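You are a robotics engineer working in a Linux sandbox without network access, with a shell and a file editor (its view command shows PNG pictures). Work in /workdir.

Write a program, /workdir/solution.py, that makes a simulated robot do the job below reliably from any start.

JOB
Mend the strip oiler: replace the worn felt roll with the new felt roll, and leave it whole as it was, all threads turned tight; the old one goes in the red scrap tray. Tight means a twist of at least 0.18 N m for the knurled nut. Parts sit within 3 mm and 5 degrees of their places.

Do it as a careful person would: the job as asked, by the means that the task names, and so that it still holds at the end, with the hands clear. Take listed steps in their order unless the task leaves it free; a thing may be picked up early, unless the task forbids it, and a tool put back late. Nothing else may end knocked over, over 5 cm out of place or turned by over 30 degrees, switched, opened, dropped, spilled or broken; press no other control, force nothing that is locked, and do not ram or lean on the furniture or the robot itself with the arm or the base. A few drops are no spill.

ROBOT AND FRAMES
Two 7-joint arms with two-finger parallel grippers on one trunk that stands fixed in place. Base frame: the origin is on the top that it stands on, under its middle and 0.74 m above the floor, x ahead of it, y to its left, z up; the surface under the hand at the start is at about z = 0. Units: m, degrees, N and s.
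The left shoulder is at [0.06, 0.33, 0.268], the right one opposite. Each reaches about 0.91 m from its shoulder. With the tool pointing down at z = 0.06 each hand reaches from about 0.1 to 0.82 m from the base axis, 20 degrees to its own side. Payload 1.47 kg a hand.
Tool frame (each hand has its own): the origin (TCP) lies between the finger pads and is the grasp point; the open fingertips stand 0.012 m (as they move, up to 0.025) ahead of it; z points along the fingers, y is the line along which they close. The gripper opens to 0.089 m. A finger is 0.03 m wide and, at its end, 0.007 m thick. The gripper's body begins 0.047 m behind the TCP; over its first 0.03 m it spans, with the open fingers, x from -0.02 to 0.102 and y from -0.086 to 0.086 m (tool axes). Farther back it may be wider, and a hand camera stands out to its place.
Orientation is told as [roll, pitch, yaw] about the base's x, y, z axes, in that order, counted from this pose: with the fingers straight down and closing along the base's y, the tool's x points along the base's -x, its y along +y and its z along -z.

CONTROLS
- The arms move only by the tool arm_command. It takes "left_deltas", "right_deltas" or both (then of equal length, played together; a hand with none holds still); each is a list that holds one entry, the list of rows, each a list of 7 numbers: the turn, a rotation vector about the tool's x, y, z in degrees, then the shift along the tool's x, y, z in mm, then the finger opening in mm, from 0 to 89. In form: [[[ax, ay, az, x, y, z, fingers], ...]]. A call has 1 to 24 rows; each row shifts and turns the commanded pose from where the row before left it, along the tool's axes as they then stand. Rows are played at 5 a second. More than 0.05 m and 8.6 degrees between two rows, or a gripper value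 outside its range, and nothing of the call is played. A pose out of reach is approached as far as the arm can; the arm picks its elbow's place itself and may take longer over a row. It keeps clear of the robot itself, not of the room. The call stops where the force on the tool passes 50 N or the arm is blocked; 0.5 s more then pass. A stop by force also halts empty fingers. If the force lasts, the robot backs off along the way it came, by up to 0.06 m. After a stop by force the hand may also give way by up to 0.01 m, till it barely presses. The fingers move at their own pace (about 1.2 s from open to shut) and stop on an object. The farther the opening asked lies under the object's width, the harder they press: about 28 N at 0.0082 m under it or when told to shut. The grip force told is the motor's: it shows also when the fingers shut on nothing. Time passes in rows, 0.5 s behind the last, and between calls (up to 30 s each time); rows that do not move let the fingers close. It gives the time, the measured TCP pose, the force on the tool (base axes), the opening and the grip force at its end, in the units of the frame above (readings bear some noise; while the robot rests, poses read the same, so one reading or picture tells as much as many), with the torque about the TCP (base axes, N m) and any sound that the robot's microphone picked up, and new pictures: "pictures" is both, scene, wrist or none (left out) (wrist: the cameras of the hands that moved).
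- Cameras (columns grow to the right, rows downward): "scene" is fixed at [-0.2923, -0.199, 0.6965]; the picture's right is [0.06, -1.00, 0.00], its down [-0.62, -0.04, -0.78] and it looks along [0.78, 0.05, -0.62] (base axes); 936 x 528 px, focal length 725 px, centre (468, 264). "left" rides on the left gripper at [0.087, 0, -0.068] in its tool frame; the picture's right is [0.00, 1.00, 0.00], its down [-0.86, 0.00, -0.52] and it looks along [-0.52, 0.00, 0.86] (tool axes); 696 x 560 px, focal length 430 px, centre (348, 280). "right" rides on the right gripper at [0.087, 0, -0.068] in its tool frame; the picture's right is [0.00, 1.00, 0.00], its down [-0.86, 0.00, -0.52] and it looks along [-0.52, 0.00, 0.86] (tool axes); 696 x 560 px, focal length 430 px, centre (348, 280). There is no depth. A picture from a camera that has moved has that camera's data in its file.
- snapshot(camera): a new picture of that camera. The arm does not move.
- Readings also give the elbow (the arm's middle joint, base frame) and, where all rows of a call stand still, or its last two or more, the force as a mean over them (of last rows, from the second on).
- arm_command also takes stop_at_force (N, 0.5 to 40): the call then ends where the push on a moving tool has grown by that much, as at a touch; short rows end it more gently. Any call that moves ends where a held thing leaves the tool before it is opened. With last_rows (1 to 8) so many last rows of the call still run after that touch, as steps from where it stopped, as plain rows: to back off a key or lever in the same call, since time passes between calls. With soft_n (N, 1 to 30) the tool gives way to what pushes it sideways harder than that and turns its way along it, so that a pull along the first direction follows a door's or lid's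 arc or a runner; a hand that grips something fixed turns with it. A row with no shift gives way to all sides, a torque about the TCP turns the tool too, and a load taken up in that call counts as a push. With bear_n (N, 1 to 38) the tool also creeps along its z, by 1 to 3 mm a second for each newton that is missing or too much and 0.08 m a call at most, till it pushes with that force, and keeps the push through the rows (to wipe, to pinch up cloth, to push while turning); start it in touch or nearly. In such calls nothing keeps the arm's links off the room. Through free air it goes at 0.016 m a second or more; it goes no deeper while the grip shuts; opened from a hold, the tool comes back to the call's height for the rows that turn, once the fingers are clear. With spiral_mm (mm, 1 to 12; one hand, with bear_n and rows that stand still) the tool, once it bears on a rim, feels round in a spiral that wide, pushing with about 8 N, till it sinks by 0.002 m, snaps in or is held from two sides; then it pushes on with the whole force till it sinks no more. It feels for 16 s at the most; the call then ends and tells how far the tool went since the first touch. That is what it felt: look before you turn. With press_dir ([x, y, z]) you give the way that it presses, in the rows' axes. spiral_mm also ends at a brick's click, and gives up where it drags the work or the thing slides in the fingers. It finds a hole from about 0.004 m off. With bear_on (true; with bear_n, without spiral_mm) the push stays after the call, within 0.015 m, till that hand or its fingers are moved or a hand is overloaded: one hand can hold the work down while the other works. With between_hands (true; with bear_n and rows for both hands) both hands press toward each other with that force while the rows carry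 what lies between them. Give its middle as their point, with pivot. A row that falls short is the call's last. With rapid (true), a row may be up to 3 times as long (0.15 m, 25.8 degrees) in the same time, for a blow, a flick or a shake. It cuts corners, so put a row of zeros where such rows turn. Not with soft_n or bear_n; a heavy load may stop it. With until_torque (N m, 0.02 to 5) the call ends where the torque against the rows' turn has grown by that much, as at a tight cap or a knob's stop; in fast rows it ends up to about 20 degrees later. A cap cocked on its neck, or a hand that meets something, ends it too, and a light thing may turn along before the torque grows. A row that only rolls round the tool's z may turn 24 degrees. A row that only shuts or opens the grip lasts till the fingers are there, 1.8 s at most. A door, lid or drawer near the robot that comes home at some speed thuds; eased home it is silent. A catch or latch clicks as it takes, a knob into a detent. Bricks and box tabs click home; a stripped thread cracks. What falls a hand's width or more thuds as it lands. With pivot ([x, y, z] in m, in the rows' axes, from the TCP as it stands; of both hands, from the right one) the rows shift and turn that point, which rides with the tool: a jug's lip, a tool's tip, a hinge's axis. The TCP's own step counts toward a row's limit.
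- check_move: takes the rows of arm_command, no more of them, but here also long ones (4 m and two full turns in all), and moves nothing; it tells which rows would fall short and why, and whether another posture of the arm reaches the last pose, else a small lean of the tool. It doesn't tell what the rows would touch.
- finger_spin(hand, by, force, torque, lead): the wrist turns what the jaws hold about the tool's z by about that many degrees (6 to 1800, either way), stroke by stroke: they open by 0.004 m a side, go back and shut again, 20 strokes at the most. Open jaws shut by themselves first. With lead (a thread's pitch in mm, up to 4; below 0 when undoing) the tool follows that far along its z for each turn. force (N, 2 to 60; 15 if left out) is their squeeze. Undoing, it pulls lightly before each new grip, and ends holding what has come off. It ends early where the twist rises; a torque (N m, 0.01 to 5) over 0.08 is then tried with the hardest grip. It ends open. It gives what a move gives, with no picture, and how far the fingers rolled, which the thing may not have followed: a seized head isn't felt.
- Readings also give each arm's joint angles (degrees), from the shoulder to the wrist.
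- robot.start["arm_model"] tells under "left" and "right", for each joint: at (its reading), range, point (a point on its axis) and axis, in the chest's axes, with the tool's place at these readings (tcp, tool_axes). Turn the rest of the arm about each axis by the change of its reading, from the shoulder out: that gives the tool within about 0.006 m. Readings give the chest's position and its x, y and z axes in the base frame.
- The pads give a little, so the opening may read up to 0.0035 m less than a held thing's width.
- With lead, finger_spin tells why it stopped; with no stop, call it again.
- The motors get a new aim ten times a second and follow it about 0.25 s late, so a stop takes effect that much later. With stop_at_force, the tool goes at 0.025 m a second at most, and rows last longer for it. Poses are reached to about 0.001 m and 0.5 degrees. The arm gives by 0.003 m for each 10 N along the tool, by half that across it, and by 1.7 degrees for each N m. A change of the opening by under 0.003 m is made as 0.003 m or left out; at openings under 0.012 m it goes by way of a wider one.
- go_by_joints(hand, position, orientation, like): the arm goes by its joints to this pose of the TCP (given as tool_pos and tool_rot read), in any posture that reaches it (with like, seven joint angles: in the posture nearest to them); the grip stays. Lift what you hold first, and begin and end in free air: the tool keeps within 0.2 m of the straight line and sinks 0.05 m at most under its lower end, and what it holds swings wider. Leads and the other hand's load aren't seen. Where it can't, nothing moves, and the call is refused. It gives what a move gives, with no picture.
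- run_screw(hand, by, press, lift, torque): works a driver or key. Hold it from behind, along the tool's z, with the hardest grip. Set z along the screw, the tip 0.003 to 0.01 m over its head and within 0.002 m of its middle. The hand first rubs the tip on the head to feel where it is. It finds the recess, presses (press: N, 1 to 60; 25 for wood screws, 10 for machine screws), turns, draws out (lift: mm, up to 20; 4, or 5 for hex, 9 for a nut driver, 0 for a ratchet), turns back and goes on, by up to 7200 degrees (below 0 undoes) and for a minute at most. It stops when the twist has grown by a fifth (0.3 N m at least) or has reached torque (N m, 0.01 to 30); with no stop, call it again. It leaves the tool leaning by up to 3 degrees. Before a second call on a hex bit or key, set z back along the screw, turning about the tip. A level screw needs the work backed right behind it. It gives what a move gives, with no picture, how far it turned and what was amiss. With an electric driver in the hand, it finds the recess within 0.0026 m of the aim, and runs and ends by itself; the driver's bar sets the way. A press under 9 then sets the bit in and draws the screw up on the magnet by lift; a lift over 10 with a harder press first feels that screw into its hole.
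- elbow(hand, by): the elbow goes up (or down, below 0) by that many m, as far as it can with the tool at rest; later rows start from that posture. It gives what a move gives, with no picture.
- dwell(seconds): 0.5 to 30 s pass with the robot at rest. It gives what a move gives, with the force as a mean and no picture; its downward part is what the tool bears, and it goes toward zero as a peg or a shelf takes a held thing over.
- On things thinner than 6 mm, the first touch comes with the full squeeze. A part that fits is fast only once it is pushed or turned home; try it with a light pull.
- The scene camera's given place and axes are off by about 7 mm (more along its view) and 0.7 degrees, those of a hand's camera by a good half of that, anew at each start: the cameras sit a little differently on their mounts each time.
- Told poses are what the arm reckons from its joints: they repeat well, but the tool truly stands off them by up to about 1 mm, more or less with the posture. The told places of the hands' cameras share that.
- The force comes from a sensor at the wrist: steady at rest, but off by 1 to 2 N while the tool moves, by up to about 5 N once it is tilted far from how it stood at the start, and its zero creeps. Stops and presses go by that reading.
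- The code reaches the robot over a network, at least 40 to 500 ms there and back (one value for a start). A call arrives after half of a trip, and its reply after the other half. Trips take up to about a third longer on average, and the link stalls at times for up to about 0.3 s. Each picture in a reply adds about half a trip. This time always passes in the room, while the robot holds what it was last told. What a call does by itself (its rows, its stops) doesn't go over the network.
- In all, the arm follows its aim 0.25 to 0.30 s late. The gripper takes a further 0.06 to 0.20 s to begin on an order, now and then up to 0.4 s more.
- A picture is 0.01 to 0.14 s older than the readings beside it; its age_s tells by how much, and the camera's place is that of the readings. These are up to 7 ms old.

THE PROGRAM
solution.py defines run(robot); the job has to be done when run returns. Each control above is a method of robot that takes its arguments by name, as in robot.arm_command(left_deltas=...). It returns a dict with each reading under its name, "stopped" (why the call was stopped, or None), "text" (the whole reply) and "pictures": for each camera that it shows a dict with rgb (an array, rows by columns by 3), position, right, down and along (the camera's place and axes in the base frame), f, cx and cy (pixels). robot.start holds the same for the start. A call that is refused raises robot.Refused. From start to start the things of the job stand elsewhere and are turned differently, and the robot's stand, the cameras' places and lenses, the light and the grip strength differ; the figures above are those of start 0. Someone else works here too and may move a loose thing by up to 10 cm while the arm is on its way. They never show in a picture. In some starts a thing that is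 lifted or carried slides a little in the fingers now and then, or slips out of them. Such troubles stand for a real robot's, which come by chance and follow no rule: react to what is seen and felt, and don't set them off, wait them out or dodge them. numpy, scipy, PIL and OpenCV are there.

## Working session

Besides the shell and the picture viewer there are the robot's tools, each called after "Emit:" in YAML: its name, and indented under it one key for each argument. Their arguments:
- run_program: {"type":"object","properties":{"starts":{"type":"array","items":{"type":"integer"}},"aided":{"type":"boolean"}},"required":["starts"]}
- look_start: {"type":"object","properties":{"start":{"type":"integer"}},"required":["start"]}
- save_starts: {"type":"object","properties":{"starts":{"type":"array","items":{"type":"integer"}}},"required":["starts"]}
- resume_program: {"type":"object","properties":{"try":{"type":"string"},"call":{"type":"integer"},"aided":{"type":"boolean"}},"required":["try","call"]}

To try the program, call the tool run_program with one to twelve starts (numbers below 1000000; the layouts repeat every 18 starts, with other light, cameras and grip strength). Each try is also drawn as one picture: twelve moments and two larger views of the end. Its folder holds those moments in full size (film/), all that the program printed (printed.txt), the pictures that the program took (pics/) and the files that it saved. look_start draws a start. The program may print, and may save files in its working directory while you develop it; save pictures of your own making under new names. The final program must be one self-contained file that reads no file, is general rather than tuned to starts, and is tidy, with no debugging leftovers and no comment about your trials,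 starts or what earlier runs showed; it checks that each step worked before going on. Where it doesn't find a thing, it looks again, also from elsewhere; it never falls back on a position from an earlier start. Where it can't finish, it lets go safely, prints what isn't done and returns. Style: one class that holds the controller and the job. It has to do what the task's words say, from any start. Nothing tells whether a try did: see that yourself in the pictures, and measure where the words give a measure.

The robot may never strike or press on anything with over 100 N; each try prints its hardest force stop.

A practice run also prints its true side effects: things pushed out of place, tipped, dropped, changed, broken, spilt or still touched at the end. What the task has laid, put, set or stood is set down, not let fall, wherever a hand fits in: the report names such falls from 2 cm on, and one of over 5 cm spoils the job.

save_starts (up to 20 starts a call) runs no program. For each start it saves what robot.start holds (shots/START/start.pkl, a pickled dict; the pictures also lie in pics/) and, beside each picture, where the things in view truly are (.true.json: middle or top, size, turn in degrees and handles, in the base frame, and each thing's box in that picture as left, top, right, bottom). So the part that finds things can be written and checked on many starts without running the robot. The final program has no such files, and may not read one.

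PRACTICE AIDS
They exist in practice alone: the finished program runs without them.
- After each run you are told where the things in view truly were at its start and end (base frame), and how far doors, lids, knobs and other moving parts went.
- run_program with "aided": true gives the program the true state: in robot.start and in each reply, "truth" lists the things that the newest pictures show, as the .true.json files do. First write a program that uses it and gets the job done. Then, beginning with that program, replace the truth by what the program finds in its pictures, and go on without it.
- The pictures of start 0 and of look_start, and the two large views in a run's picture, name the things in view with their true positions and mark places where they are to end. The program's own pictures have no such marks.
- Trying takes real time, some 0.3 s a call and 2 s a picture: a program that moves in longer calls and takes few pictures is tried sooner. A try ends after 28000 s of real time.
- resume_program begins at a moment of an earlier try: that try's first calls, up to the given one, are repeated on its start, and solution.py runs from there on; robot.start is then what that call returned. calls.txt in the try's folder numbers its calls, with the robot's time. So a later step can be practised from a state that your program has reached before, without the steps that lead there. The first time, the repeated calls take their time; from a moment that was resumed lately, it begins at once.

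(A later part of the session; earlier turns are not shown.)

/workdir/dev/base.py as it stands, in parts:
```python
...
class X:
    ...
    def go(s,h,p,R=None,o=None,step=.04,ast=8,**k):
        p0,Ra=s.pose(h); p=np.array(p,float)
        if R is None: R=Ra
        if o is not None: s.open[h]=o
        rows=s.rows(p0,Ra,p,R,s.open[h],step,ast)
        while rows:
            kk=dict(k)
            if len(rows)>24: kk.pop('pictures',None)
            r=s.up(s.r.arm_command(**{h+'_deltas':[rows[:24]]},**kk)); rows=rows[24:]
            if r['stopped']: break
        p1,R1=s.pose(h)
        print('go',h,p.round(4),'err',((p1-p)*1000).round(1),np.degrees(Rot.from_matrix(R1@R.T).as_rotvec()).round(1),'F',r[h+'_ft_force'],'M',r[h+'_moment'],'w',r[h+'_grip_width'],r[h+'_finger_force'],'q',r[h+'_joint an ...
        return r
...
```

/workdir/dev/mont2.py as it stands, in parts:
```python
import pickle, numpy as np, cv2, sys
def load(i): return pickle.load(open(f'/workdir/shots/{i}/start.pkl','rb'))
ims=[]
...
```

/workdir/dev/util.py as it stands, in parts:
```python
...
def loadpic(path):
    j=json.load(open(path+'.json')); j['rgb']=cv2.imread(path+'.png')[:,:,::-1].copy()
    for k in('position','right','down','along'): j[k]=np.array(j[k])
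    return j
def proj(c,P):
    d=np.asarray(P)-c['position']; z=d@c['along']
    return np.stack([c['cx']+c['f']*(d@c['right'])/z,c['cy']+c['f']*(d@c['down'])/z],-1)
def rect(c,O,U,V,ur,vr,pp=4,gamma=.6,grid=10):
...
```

View /workdir/view/a.png

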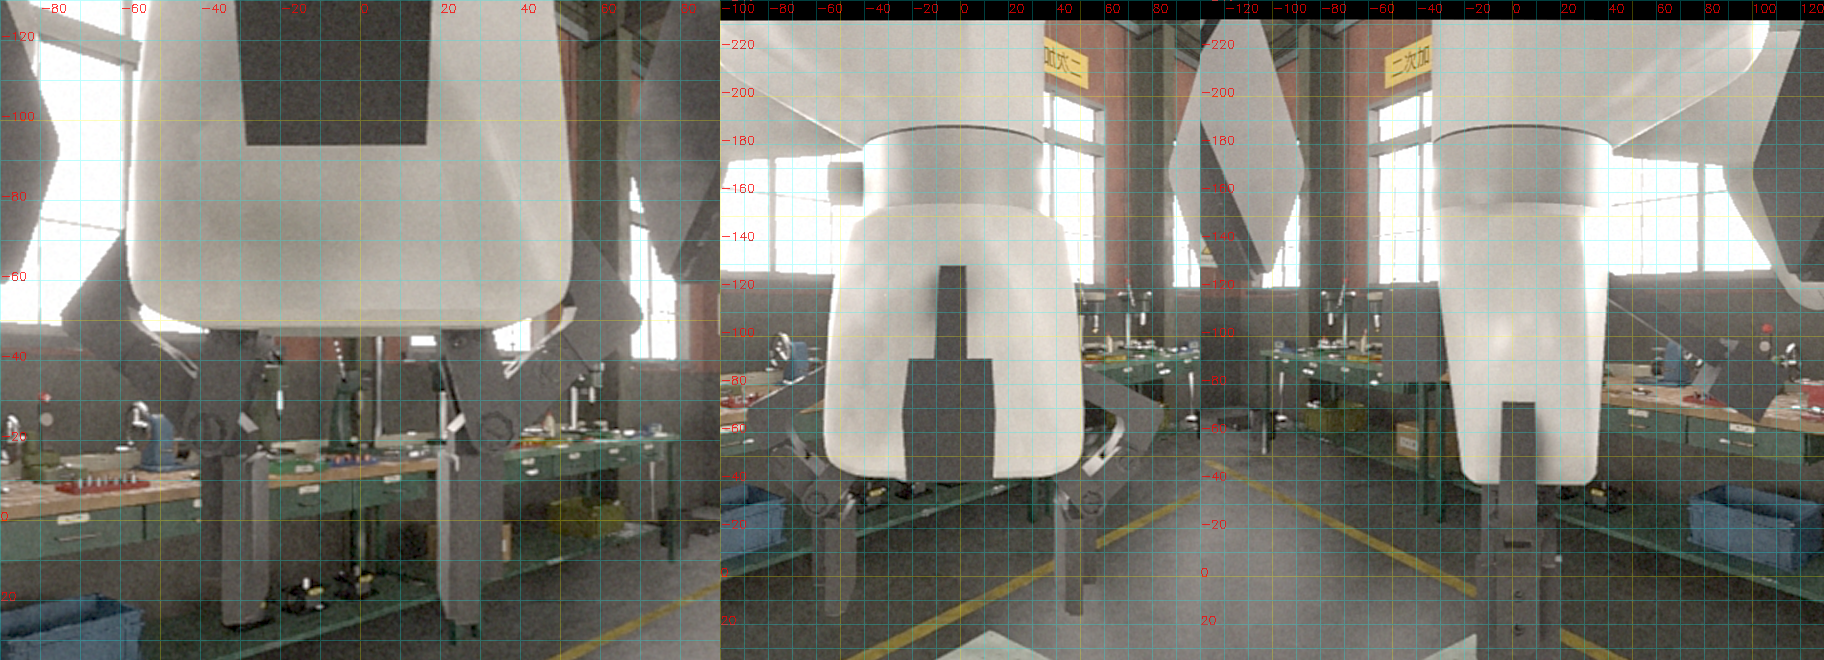

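Emit:
save_starts:
  starts: [18,19,20,21,22,23,24,25,26,27,28,29,30,31,32,33,34,35,36,37]

```text
shots/18: start.pkl, pics/000_scene.true.json, pics/000_right.true.json, pics/000_left.true.json
shots/19: start.pkl, pics/000_scene.true.json, pics/000_right.true.json, pics/000_left.true.json
shots/20: start.pkl, pics/000_scene.true.json, pics/000_right.true.json, pics/000_left.true.json
shots/21: start.pkl, pics/000_scene.true.json, pics/000_right.true.json, pics/000_left.true.json
shots/22: start.pkl, pics/000_scene.true.json, pics/000_right.true.json, pics/000_left.true.json
shots/23: start.pkl, pics/000_scene.true.json, pics/000_right.true.json, pics/000_left.true.json
shots/24: start.pkl, pics/000_scene.true.json, pics/000_right.true.json, pics/000_left.true.json
shots/25: start.pkl, pics/000_scene.true.json, pics/000_right.true.json, pics/000_left.true.json
shots/26: start.pkl, pics/000_scene.true.json, pics/000_right.true.json, pics/000_left.true.json
shots/27: start.pkl, pics/000_scene.true.json, pics/000_right.true.json, pics/000_left.true.json
shots/28: start.pkl, pics/000_scene.true.json, pics/000_right.true.json, pics/000_left.true.json
shots/29: start.pkl, pics/000_scene.true.json, pics/000_right.true.json, pics/000_left.true.json
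shots/30: start.pkl, pics/000_scene.true.json, pics/000_right.true.json, pics/000_left.true.json
shots/31: start.pkl, pics/000_scene.true.json, pics/000_right.true.json, pics/000_left.true.json
shots/32: start.pkl, pics/000_scene.true.json, pics/000_right.true.json, pics/000_left.true.json
shots/33: start.pkl, pics/000_scene.true.json, pics/000_right.true.json, pics/000_left.true.json
shots/34: start.pkl, pics/000_scene.true.json, pics/000_right.true.json, pics/000_left.true.json
shots/35: start.pkl, pics/000_scene.true.json, pics/000_right.true.json, pics/000_left.true.json
shots/36: start.pkl, pics/000_scene.true.json, pics/000_right.true.json, pics/000_left.true.json
shots/37: start.pkl, pics/000_scene.true.json, pics/000_right.true.json, pics/000_left.true.json
```

Emit:
save_starts:
  starts: [38,39,40,41,42,43,44,45,46,47,48,49,50,51,52,53,54,55,56,57]

```text
shots/38: start.pkl, pics/000_scene.true.json, pics/000_right.true.json, pics/000_left.true.json
shots/39: start.pkl, pics/000_scene.true.json, pics/000_right.true.json, pics/000_left.true.json
shots/40: start.pkl, pics/000_scene.true.json, pics/000_right.true.json, pics/000_left.true.json
shots/41: start.pkl, pics/000_scene.true.json, pics/000_right.true.json, pics/000_left.true.json
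shots/42: start.pkl, pics/000_scene.true.json, pics/000_right.true.json, pics/000_left.true.json
shots/43: start.pkl, pics/000_scene.true.json, pics/000_right.true.json, pics/000_left.true.json
shots/44: start.pkl, pics/000_scene.true.json, pics/000_right.true.json, pics/000_left.true.json
shots/45: start.pkl, pics/000_scene.true.json, pics/000_right.true.json, pics/000_left.true.json
shots/46: start.pkl, pics/000_scene.true.json, pics/000_right.true.json, pics/000_left.true.json
shots/47: start.pkl, pics/000_scene.true.json, pics/000_right.true.json, pics/000_left.true.json
shots/48: start.pkl, pics/000_scene.true.json, pics/000_right.true.json, pics/000_left.true.json
shots/49: start.pkl, pics/000_scene.true.json, pics/000_right.true.json, pics/000_left.true.json
shots/50: start.pkl, pics/000_scene.true.json, pics/000_right.true.json, pics/000_left.true.json
shots/51: start.pkl, pics/000_scene.true.json, pics/000_right.true.json, pics/000_left.true.json
shots/52: start.pkl, pics/000_scene.true.json, pics/000_right.true.json, pics/000_left.true.json
shots/53: start.pkl, pics/000_scene.true.json, pics/000_right.true.json, pics/000_left.true.json
shots/54: start.pkl, pics/000_scene.true.json, pics/000_right.true.json, pics/000_left.true.json
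shots/55: start.pkl, pics/000_scene.true.json, pics/000_right.true.json, pics/000_left.true.json
shots/56: start.pkl, pics/000_scene.true.json, pics/000_right.true.json, pics/000_left.true.json
shots/57: start.pkl, pics/000_scene.true.json, pics/000_right.true.json, pics/000_left.true.json
```

```bash
cd /workdir/dev; cat > t2.py <<'E'
from util import *
import matplotlib; matplotlib.use('Agg'); import matplotlib.pyplot as plt
def truth(i):
    d={}
    for c in ('scene','left','right'):
        for t in json.load(open(f'/workdir/shots/{i}/pics/000_{c}.true.json'))['things']: d.setdefault(t['name'],t)
    return d
same=[]
for i in range(18,58):
    a,b=truth(i),truth(i%18)
    same.append(max(np.abs(np.array(a[k]['centre'])-b[k]['centre']).max() for k in a if k in b and k!='scrap'))
print(np.round(same,3))
ims=[]
for i in range(18,58):
    s=pickle.load(open(f'/workdir/shots/{i}/start.pkl','rb'))
    t=truth(i)
    best=None
    for c in('left','right'):
        p=s['pictures'][c]; uv=proj(p,t['oiler bridge']['centre']); d=np.linalg.norm(uv-[348,230])
        if best is None or d<best[0]: best=(d,p)
    im=cv2.resize(best[1]['rgb'][:,:,::-1],(234,188),interpolation=cv2.INTER_AREA); cv2.putText(im,str(i),(5,20),0,.6,(0,255,255),2); ims.append(im)
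cv2.imwrite('/workdir/view/a.png',np.vstack([np.hstack(ims[k:k+8]) for k in range(0,40,8)]))
E
python3 t2.py
```

```text
Traceback (most recent call last):
  File "/workdir/dev/t2.py", line 2, in <module>
    import matplotlib; matplotlib.use('Agg'); import matplotlib.pyplot as plt
    ^^^^^^^^^^^^^^^^^
ModuleNotFoundError: No module named 'matplotlib'
```

View /workdir/view/a.png

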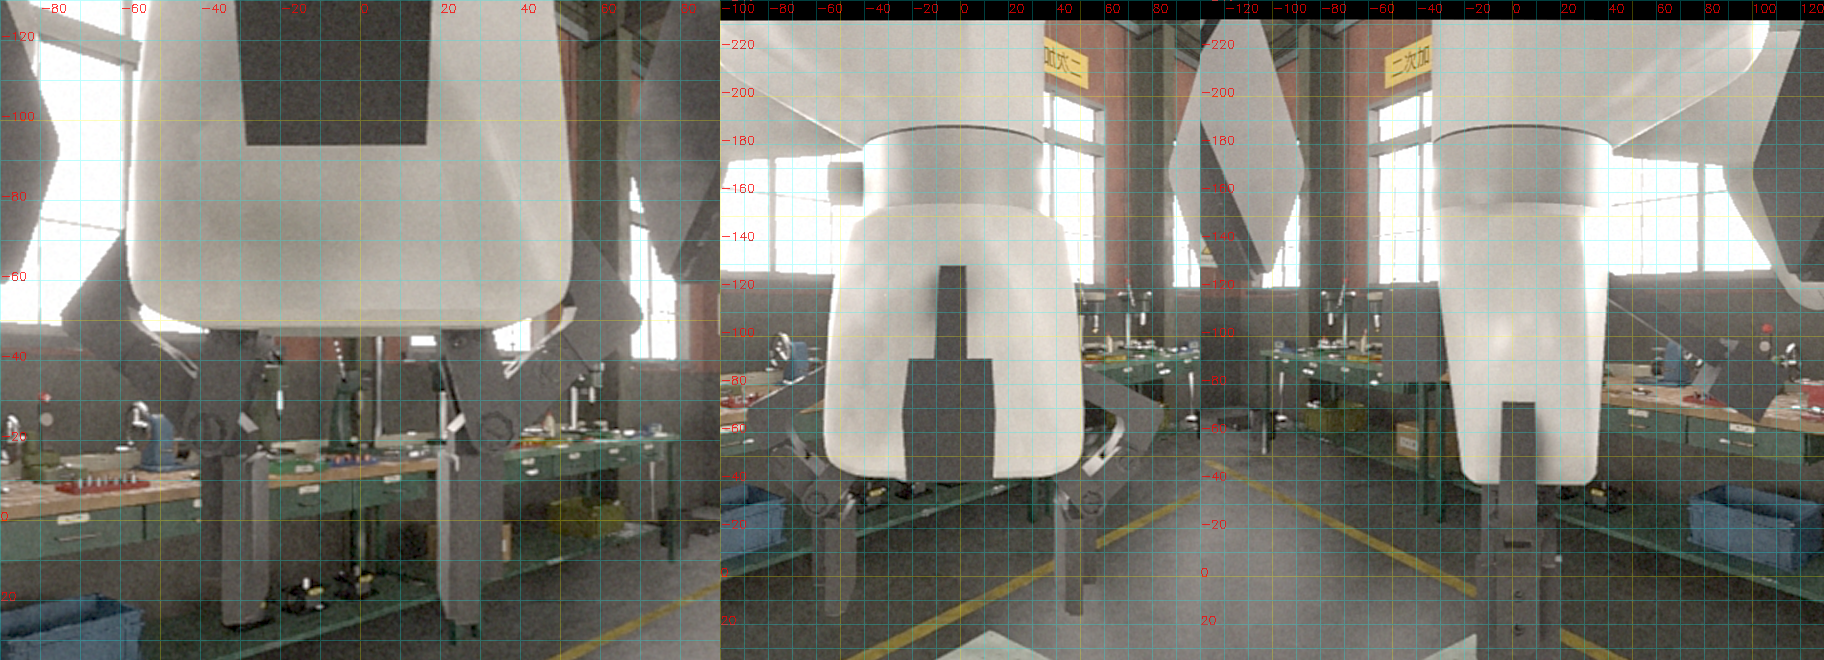

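```bash
cd /workdir/dev; sed -i '/matplotlib/d' t2.py; python3 t2.py
```

```text
[0.    0.001 0.    0.    0.    0.    0.    0.    0.    0.    0.    0.
 0.    0.    0.    0.    0.    0.    0.    0.001 0.    0.001 0.    0.
 0.    0.    0.    0.    0.    0.    0.    0.    0.    0.    0.    0.
 0.    0.    0.    0.   ]
```

View /workdir/view/a.png

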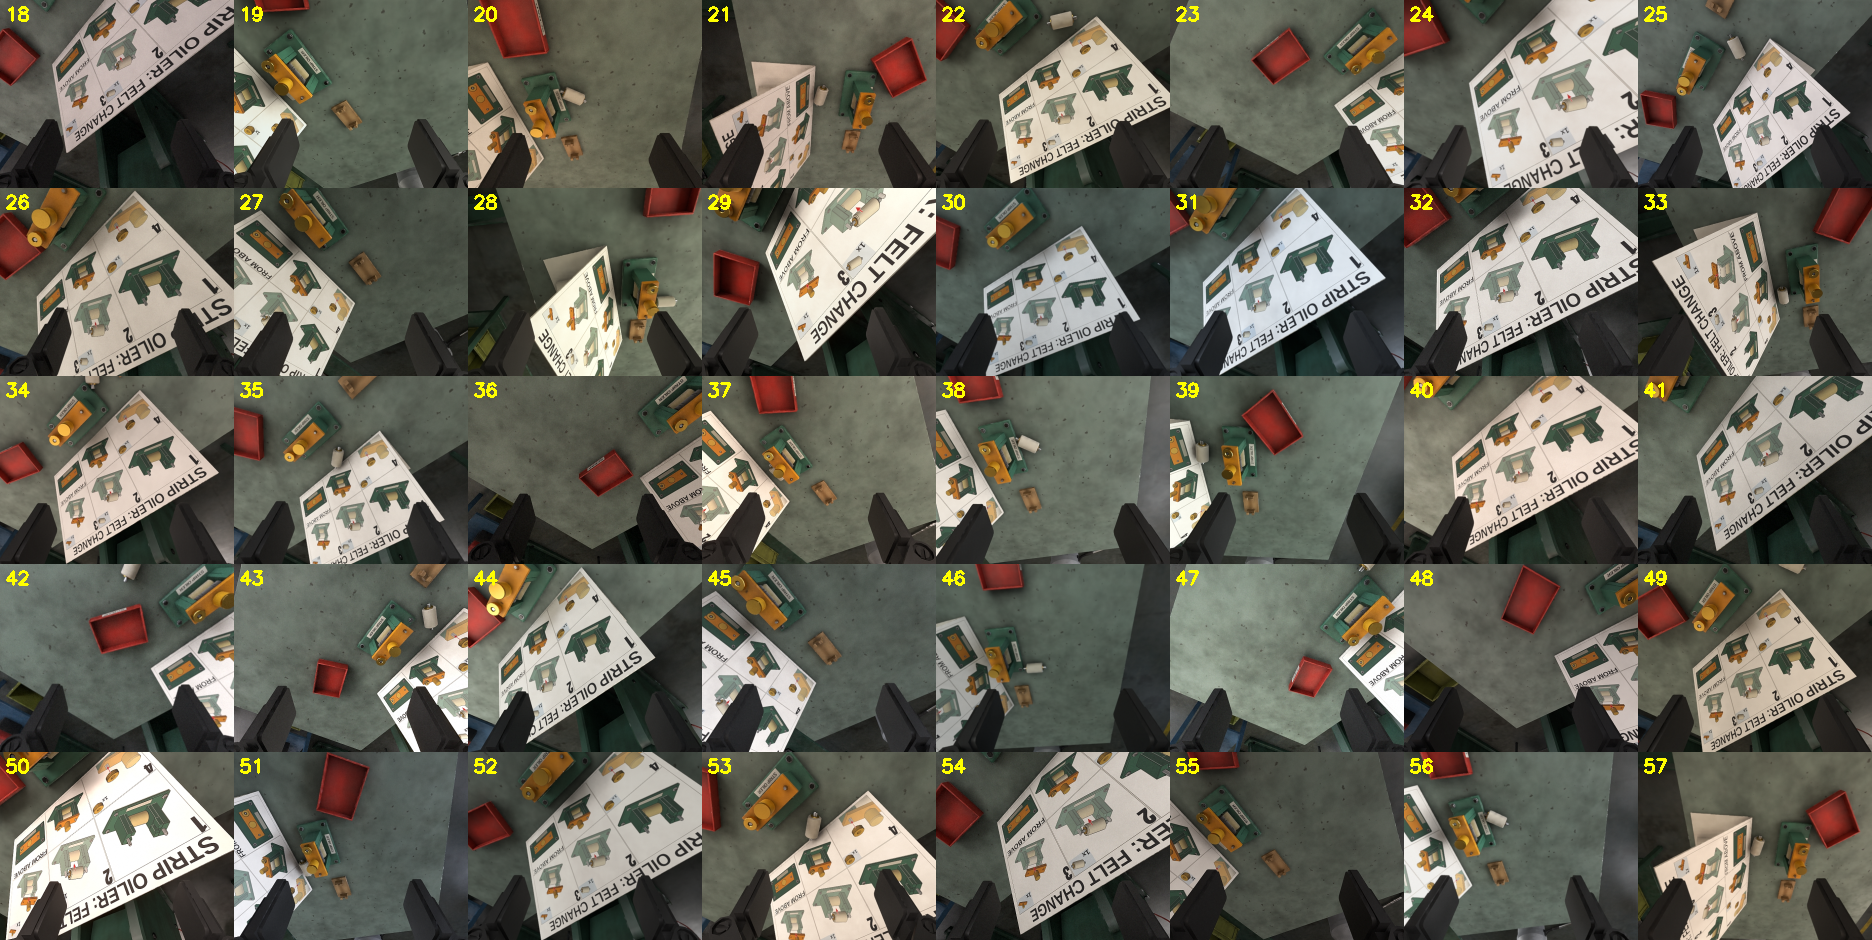

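```bash
mkdir -p /workdir/dev/src; cd /workdir/dev; cat > t3.py <<'E'
from util import *
from scipy.optimize import least_squares
# hand-picked correspondences -> camera mount correction for start 0 (dev only)
d='/workdir/runs/002_start0/pics/'
def Rz(a): return Rot.from_euler('z',a,degrees=True).as_matrix()
def corr(c,x):
    c=dict(c); A=np.stack([c['right'],c['down'],c['along']],1); c['position']=c['position']+A@x[:3]
    A=A@Rot.from_rotvec(x[3:6]).as_matrix(); c['right'],c['down'],c['along']=A.T; return c
pics=[loadpic(d+n+'_right') for n in('003','005','006','007','009','012')]
def edges(c,O,yaw):
    # silhouette of plate
    out=[]
    eye=Rz(-yaw)@(c['position']-O)-[0,0,.095]; h=np.array([.062,.02,.005])
    for ax in range(3):
        a,b=(ax+1)%3,(ax+2)%3
        for sa in(-1,1):
            for sb in(-1,1):
                if (sa*eye[a]>h[a])!=(sb*eye[b]>h[b]):
                    for t in np.arange(-h[ax]+.003,h[ax]-.002,.003):
                        p=np.zeros(3);p[ax]=t;p[a]=sa*h[a];p[b]=sb*h[b];e=np.eye(3)[ax]
                        out.append((p+[0,0,.095],e))
    return np.array([o[0] for o in out]),np.array([o[1] for o in out])
x=np.r_[np.zeros(6),.2843,-.0868,-45]
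for L in(14,8,4,3):
    obs=[]
    for p in pics:
        c=corr(p,x);O=np.r_[x[6:8],0];P,E=edges(c,O,x[8]);W=P@Rz(x[8]).T+O
        uv=proj(c,W);t=proj(c,W+E@Rz(x[8]).T*1e-3)-uv;t/=np.linalg.norm(t,axis=1)[:,None];n=t[:,::-1]*[1,-1]
        n*=np.sign(((uv-proj(c,O+[0,0,.095]))*n).sum(1))[:,None]
        s=np.arange(-L,L+.01,.25);m=(uv[:,None]+n[:,None]*s[None,:,None]).astype(np.float32)-.5
        f=p['rgb'].astype(np.float32);f=cv2.GaussianBlur(f[...,0]-f[...,2],(0,0),.7)
        pr=cv2.remap(f,m[...,0],m[...,1],cv2.INTER_LINEAR);g=pr[:,:-4]-pr[:,4:];k=g.argmax(1);ok=g.max(1)>20
        obs.append((p,P[ok],(uv+n*s[k+2][:,None])[ok],n[ok]))
    def res(x): return np.concatenate([((proj(corr(p,x),P@Rz(x[8]).T+np.r_[x[6:8],0])-q)*n).sum(1) for p,P,q,n in obs])
    r=least_squares(res,x,loss='cauchy',f_scale=L/8,x_scale=[1e-3]*8+[.1]);x=r.x
    print(np.round(x[:3]*1e3,2),np.degrees(x[3:6]).round(2),x[6:].round(4),np.median(np.abs(r.fun)),len(r.fun))
np.save('cal0.npy',x)
E
python3 t3.py; cat > t4.py <<'E'
from util import *
def Rz(a): return Rot.from_euler('z',a,degrees=True).as_matrix()
x=np.load('cal0.npy')
def corr(c):
    c=dict(c); A=np.stack([c['right'],c['down'],c['along']],1); c['position']=c['position']+A@x[:3]
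    A=A@Rot.from_rotvec(x[3:6]).as_matrix(); c['right'],c['down'],c['along']=A.T; return c
def P(run,n): return corr(loadpic(f'/workdir/runs/{run}_start0/pics/{n:03d}_right'))
O=np.r_[x[6:8],0];X,Y,Z=Rz(x[8]).T
def stack(rows):
    rows=[np.hstack([cv2.copyMakeBorder(i,0,max(j.shape[0] for j in r)-i.shape[0],0,4,0) for i in r]) for r in rows]
    W=max(r.shape[1] for r in rows); cv2.imwrite('/workdir/view/a.png',np.vstack([cv2.copyMakeBorder(r,0,4,0,W-r.shape[1],0) for r in rows]))
if __name__=='__main__':
  stack([[rect(P('005',58),O+Z*.09,X,-Y,(-70,70),(-30,30),pp=6.5),rect(P('005',61),O-Y*.022,X,-Z,(-70,70),(-100,0),pp=6)],
       [rect(P('005',58),O+Z*.008,X,-Y,(-100,100),(-60,60),pp=4.5),rect(P('005',61),O,X,-Z,(-70,70),(-125,-10),pp=6)],
       [rect(P('002',6),O,X,-Z,(-70,70),(-150,-50),pp=6),rect(P('005',57),O+X*.032,Y,-Z,(-30,30),(-100,-40),pp=8),rect(P('005',57),O+X*.05,Y,-Z,(-25,25),(-125,-80),pp=10)]])
E
python3 t4.py
```

```text
[-3.65 -4.74 -2.05] [-0.77  0.15 -0.23] [  0.2841  -0.0873 -45.078 ] 0.31218011991757666 478
[-3.57 -4.79 -2.03] [-0.77  0.14 -0.22] [  0.2841  -0.0873 -45.1043] 0.2843171049395029 467
[-3.61 -4.63 -2.06] [-0.73  0.14 -0.25] [  0.2841  -0.0873 -45.0773] 0.25841188973208334 465
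[-3.58 -4.53 -2.13] [-0.7   0.13 -0.28] [  0.2841  -0.0873 -45.0444] 0.2593827835719939 463
```

View /workdir/view/a.png

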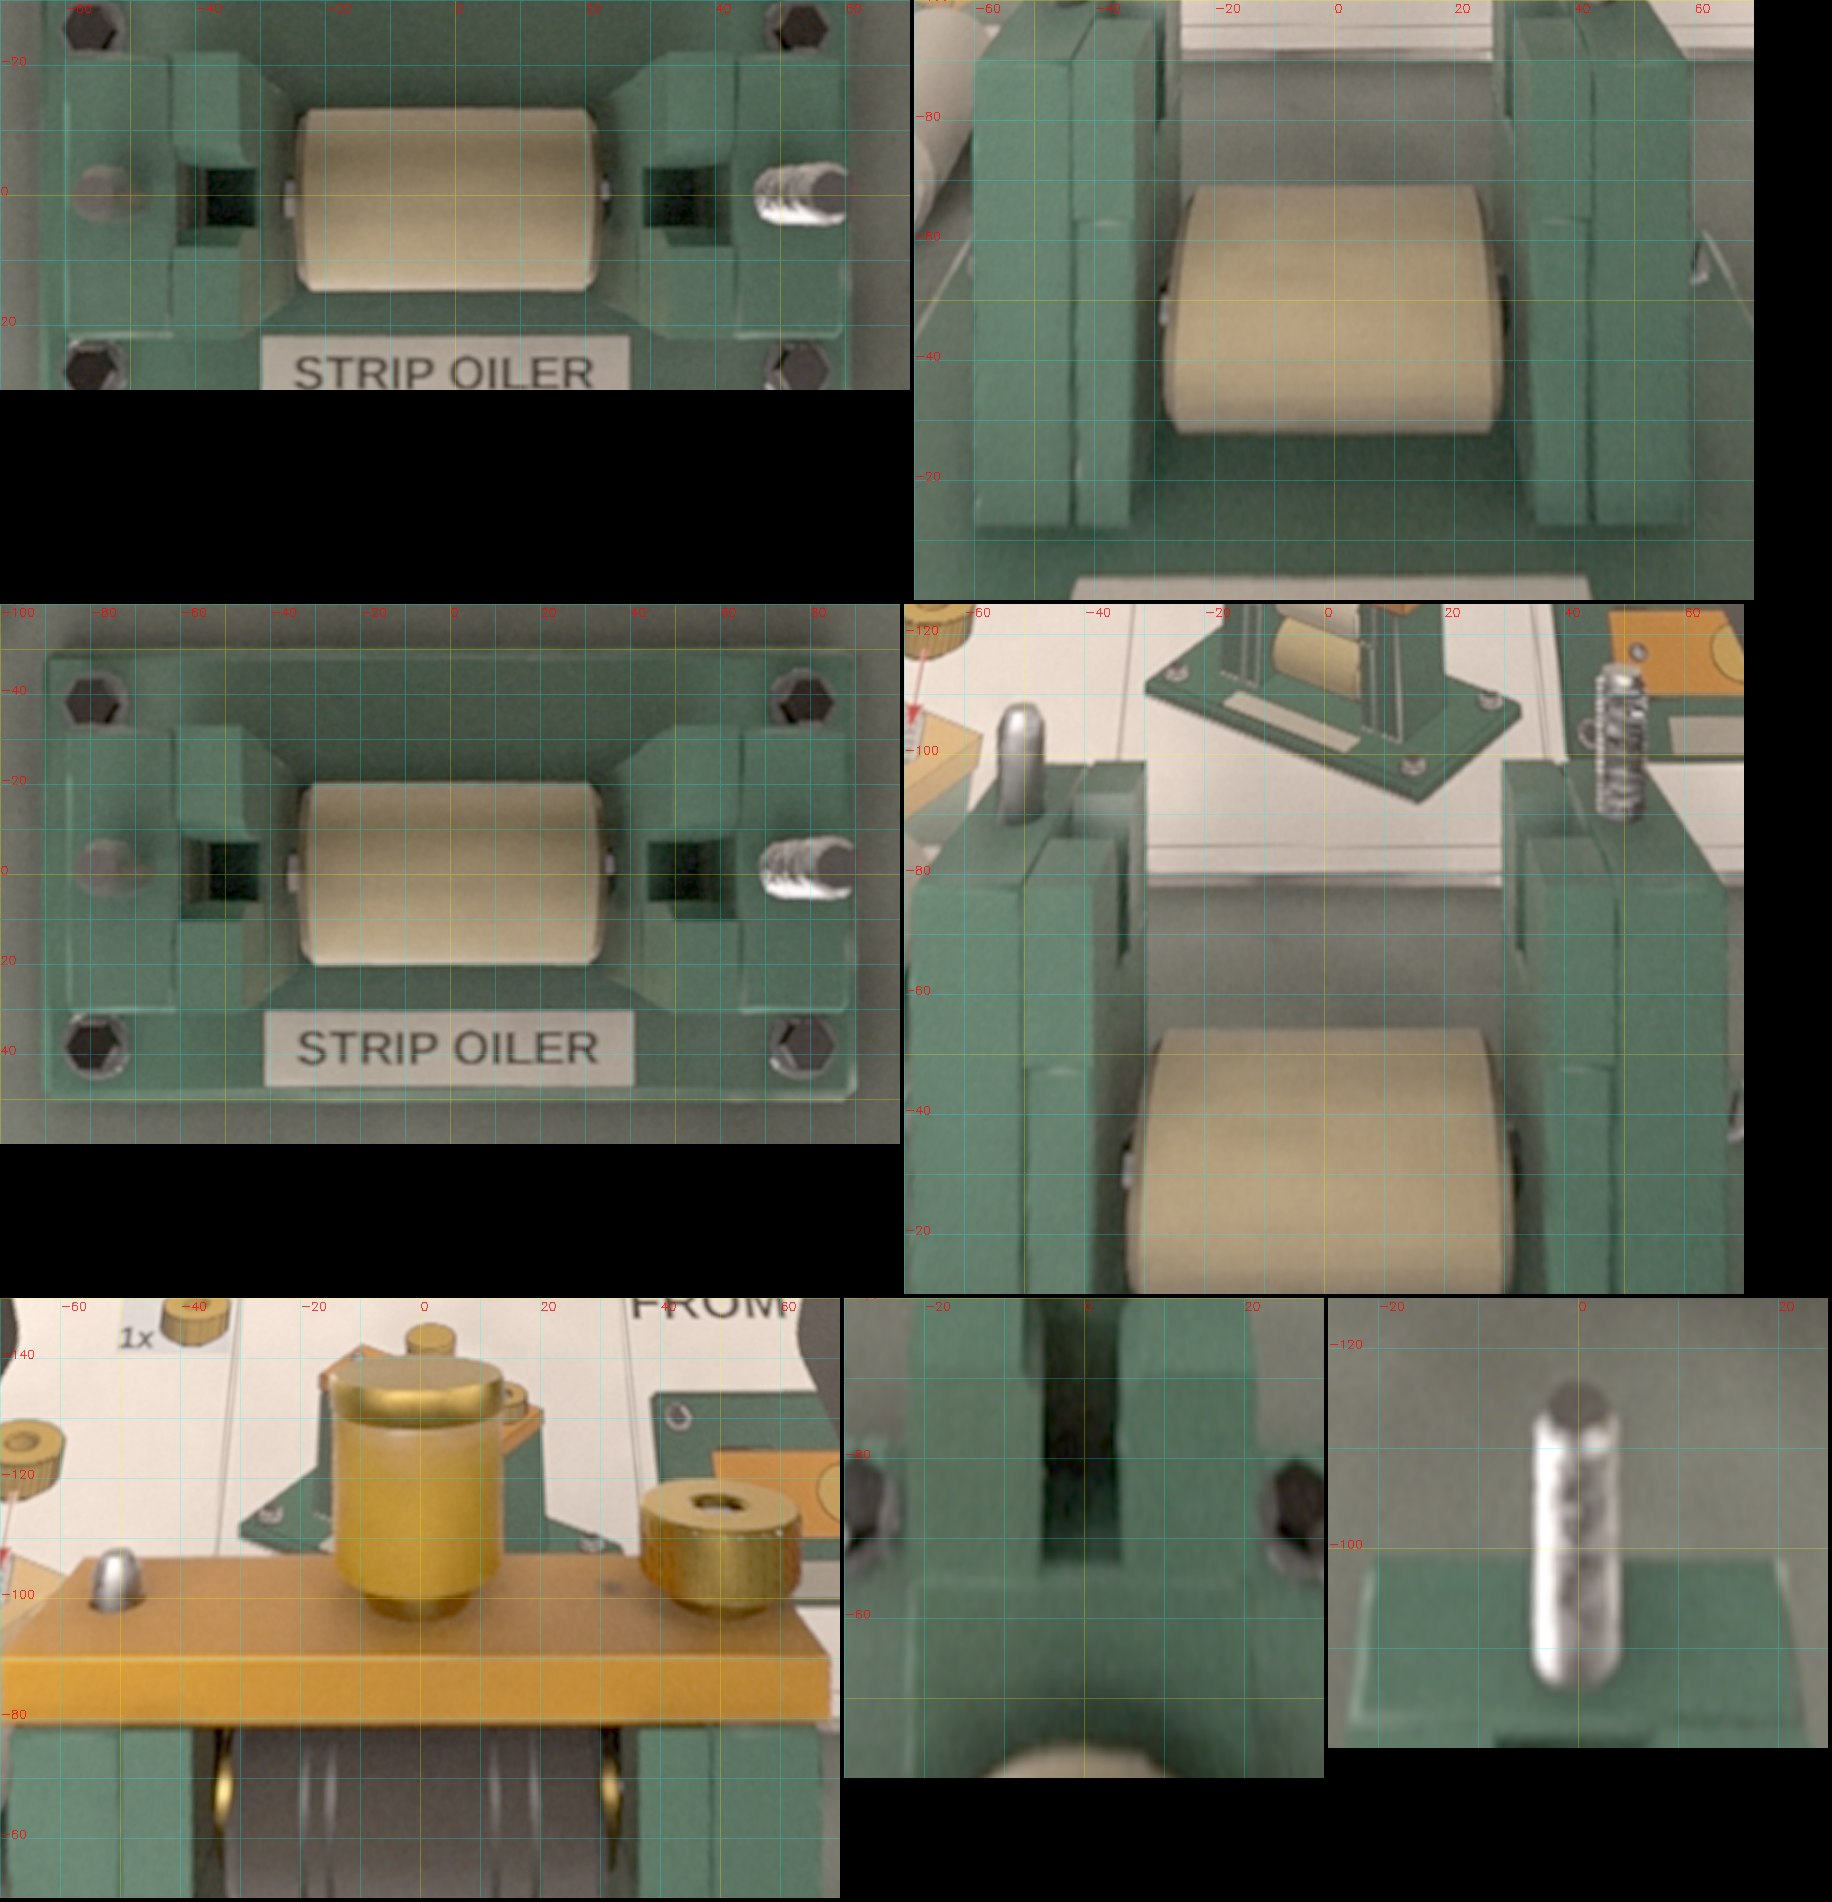

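```bash
cd /workdir/dev; cat > t5.py <<'E'
from t4 import *
def F(c,yaw): return (np.array(c),)+tuple(Rz(yaw).T)
o,a,b,z=F([.257,.056,.018],-131); r1=rect(P('006',21),o,a,b,(-50,50),(-30,30),pp=6)
o,a,b,z=F([.115,.055,.008],-45); r2=rect(P('006',19),o,a,b,(-65,65),(-40,40),pp=4.5); r3=rect(P('006',19),o+z*.026,a,b,(-65,65),(-40,40),pp=4.5)
o,a,b,z=F([.513,-.261,.03],-50); r4=rect(P('006',28),o,a,b,(-90,90),(-70,70),pp=3)
o,a,b,z=F([.454,.081,.0],-45); 
o2=o-b*.0965; up=b*np.sin(np.radians(30))+z*np.cos(np.radians(30))
r5=rect(P('006',26),o2,a,-up,(-230,230),(-330,20),pp=1.3,grid=20);r6=rect(P('006',27),o2,a,-up,(-230,230),(-330,20),pp=1.3,grid=20)
r7=rect(P('006',26),[0,0,0],[1,0,0],[0,0,-1],(-130,130),(-300,30),pp=1.5);r8=rect(P('006',17),[0,0,0],[0,1,0],[0,0,-1],(-130,130),(-300,30),pp=1.5)
r9=rect(P('006',26),o-a*-.21,b,-z,(-130,130),(-290,20),pp=1.5)
r10=rect(P('006',29),[0,0,0],[0,1,0],[1,0,0],(-420,100),(-110,160),pp=1.2,grid=20)
stack([[r1,r2,r3],[r4,r5,r6],[r7,r8,r9,r10]])
E
python3 t5.py
```

```text
(no output)
```

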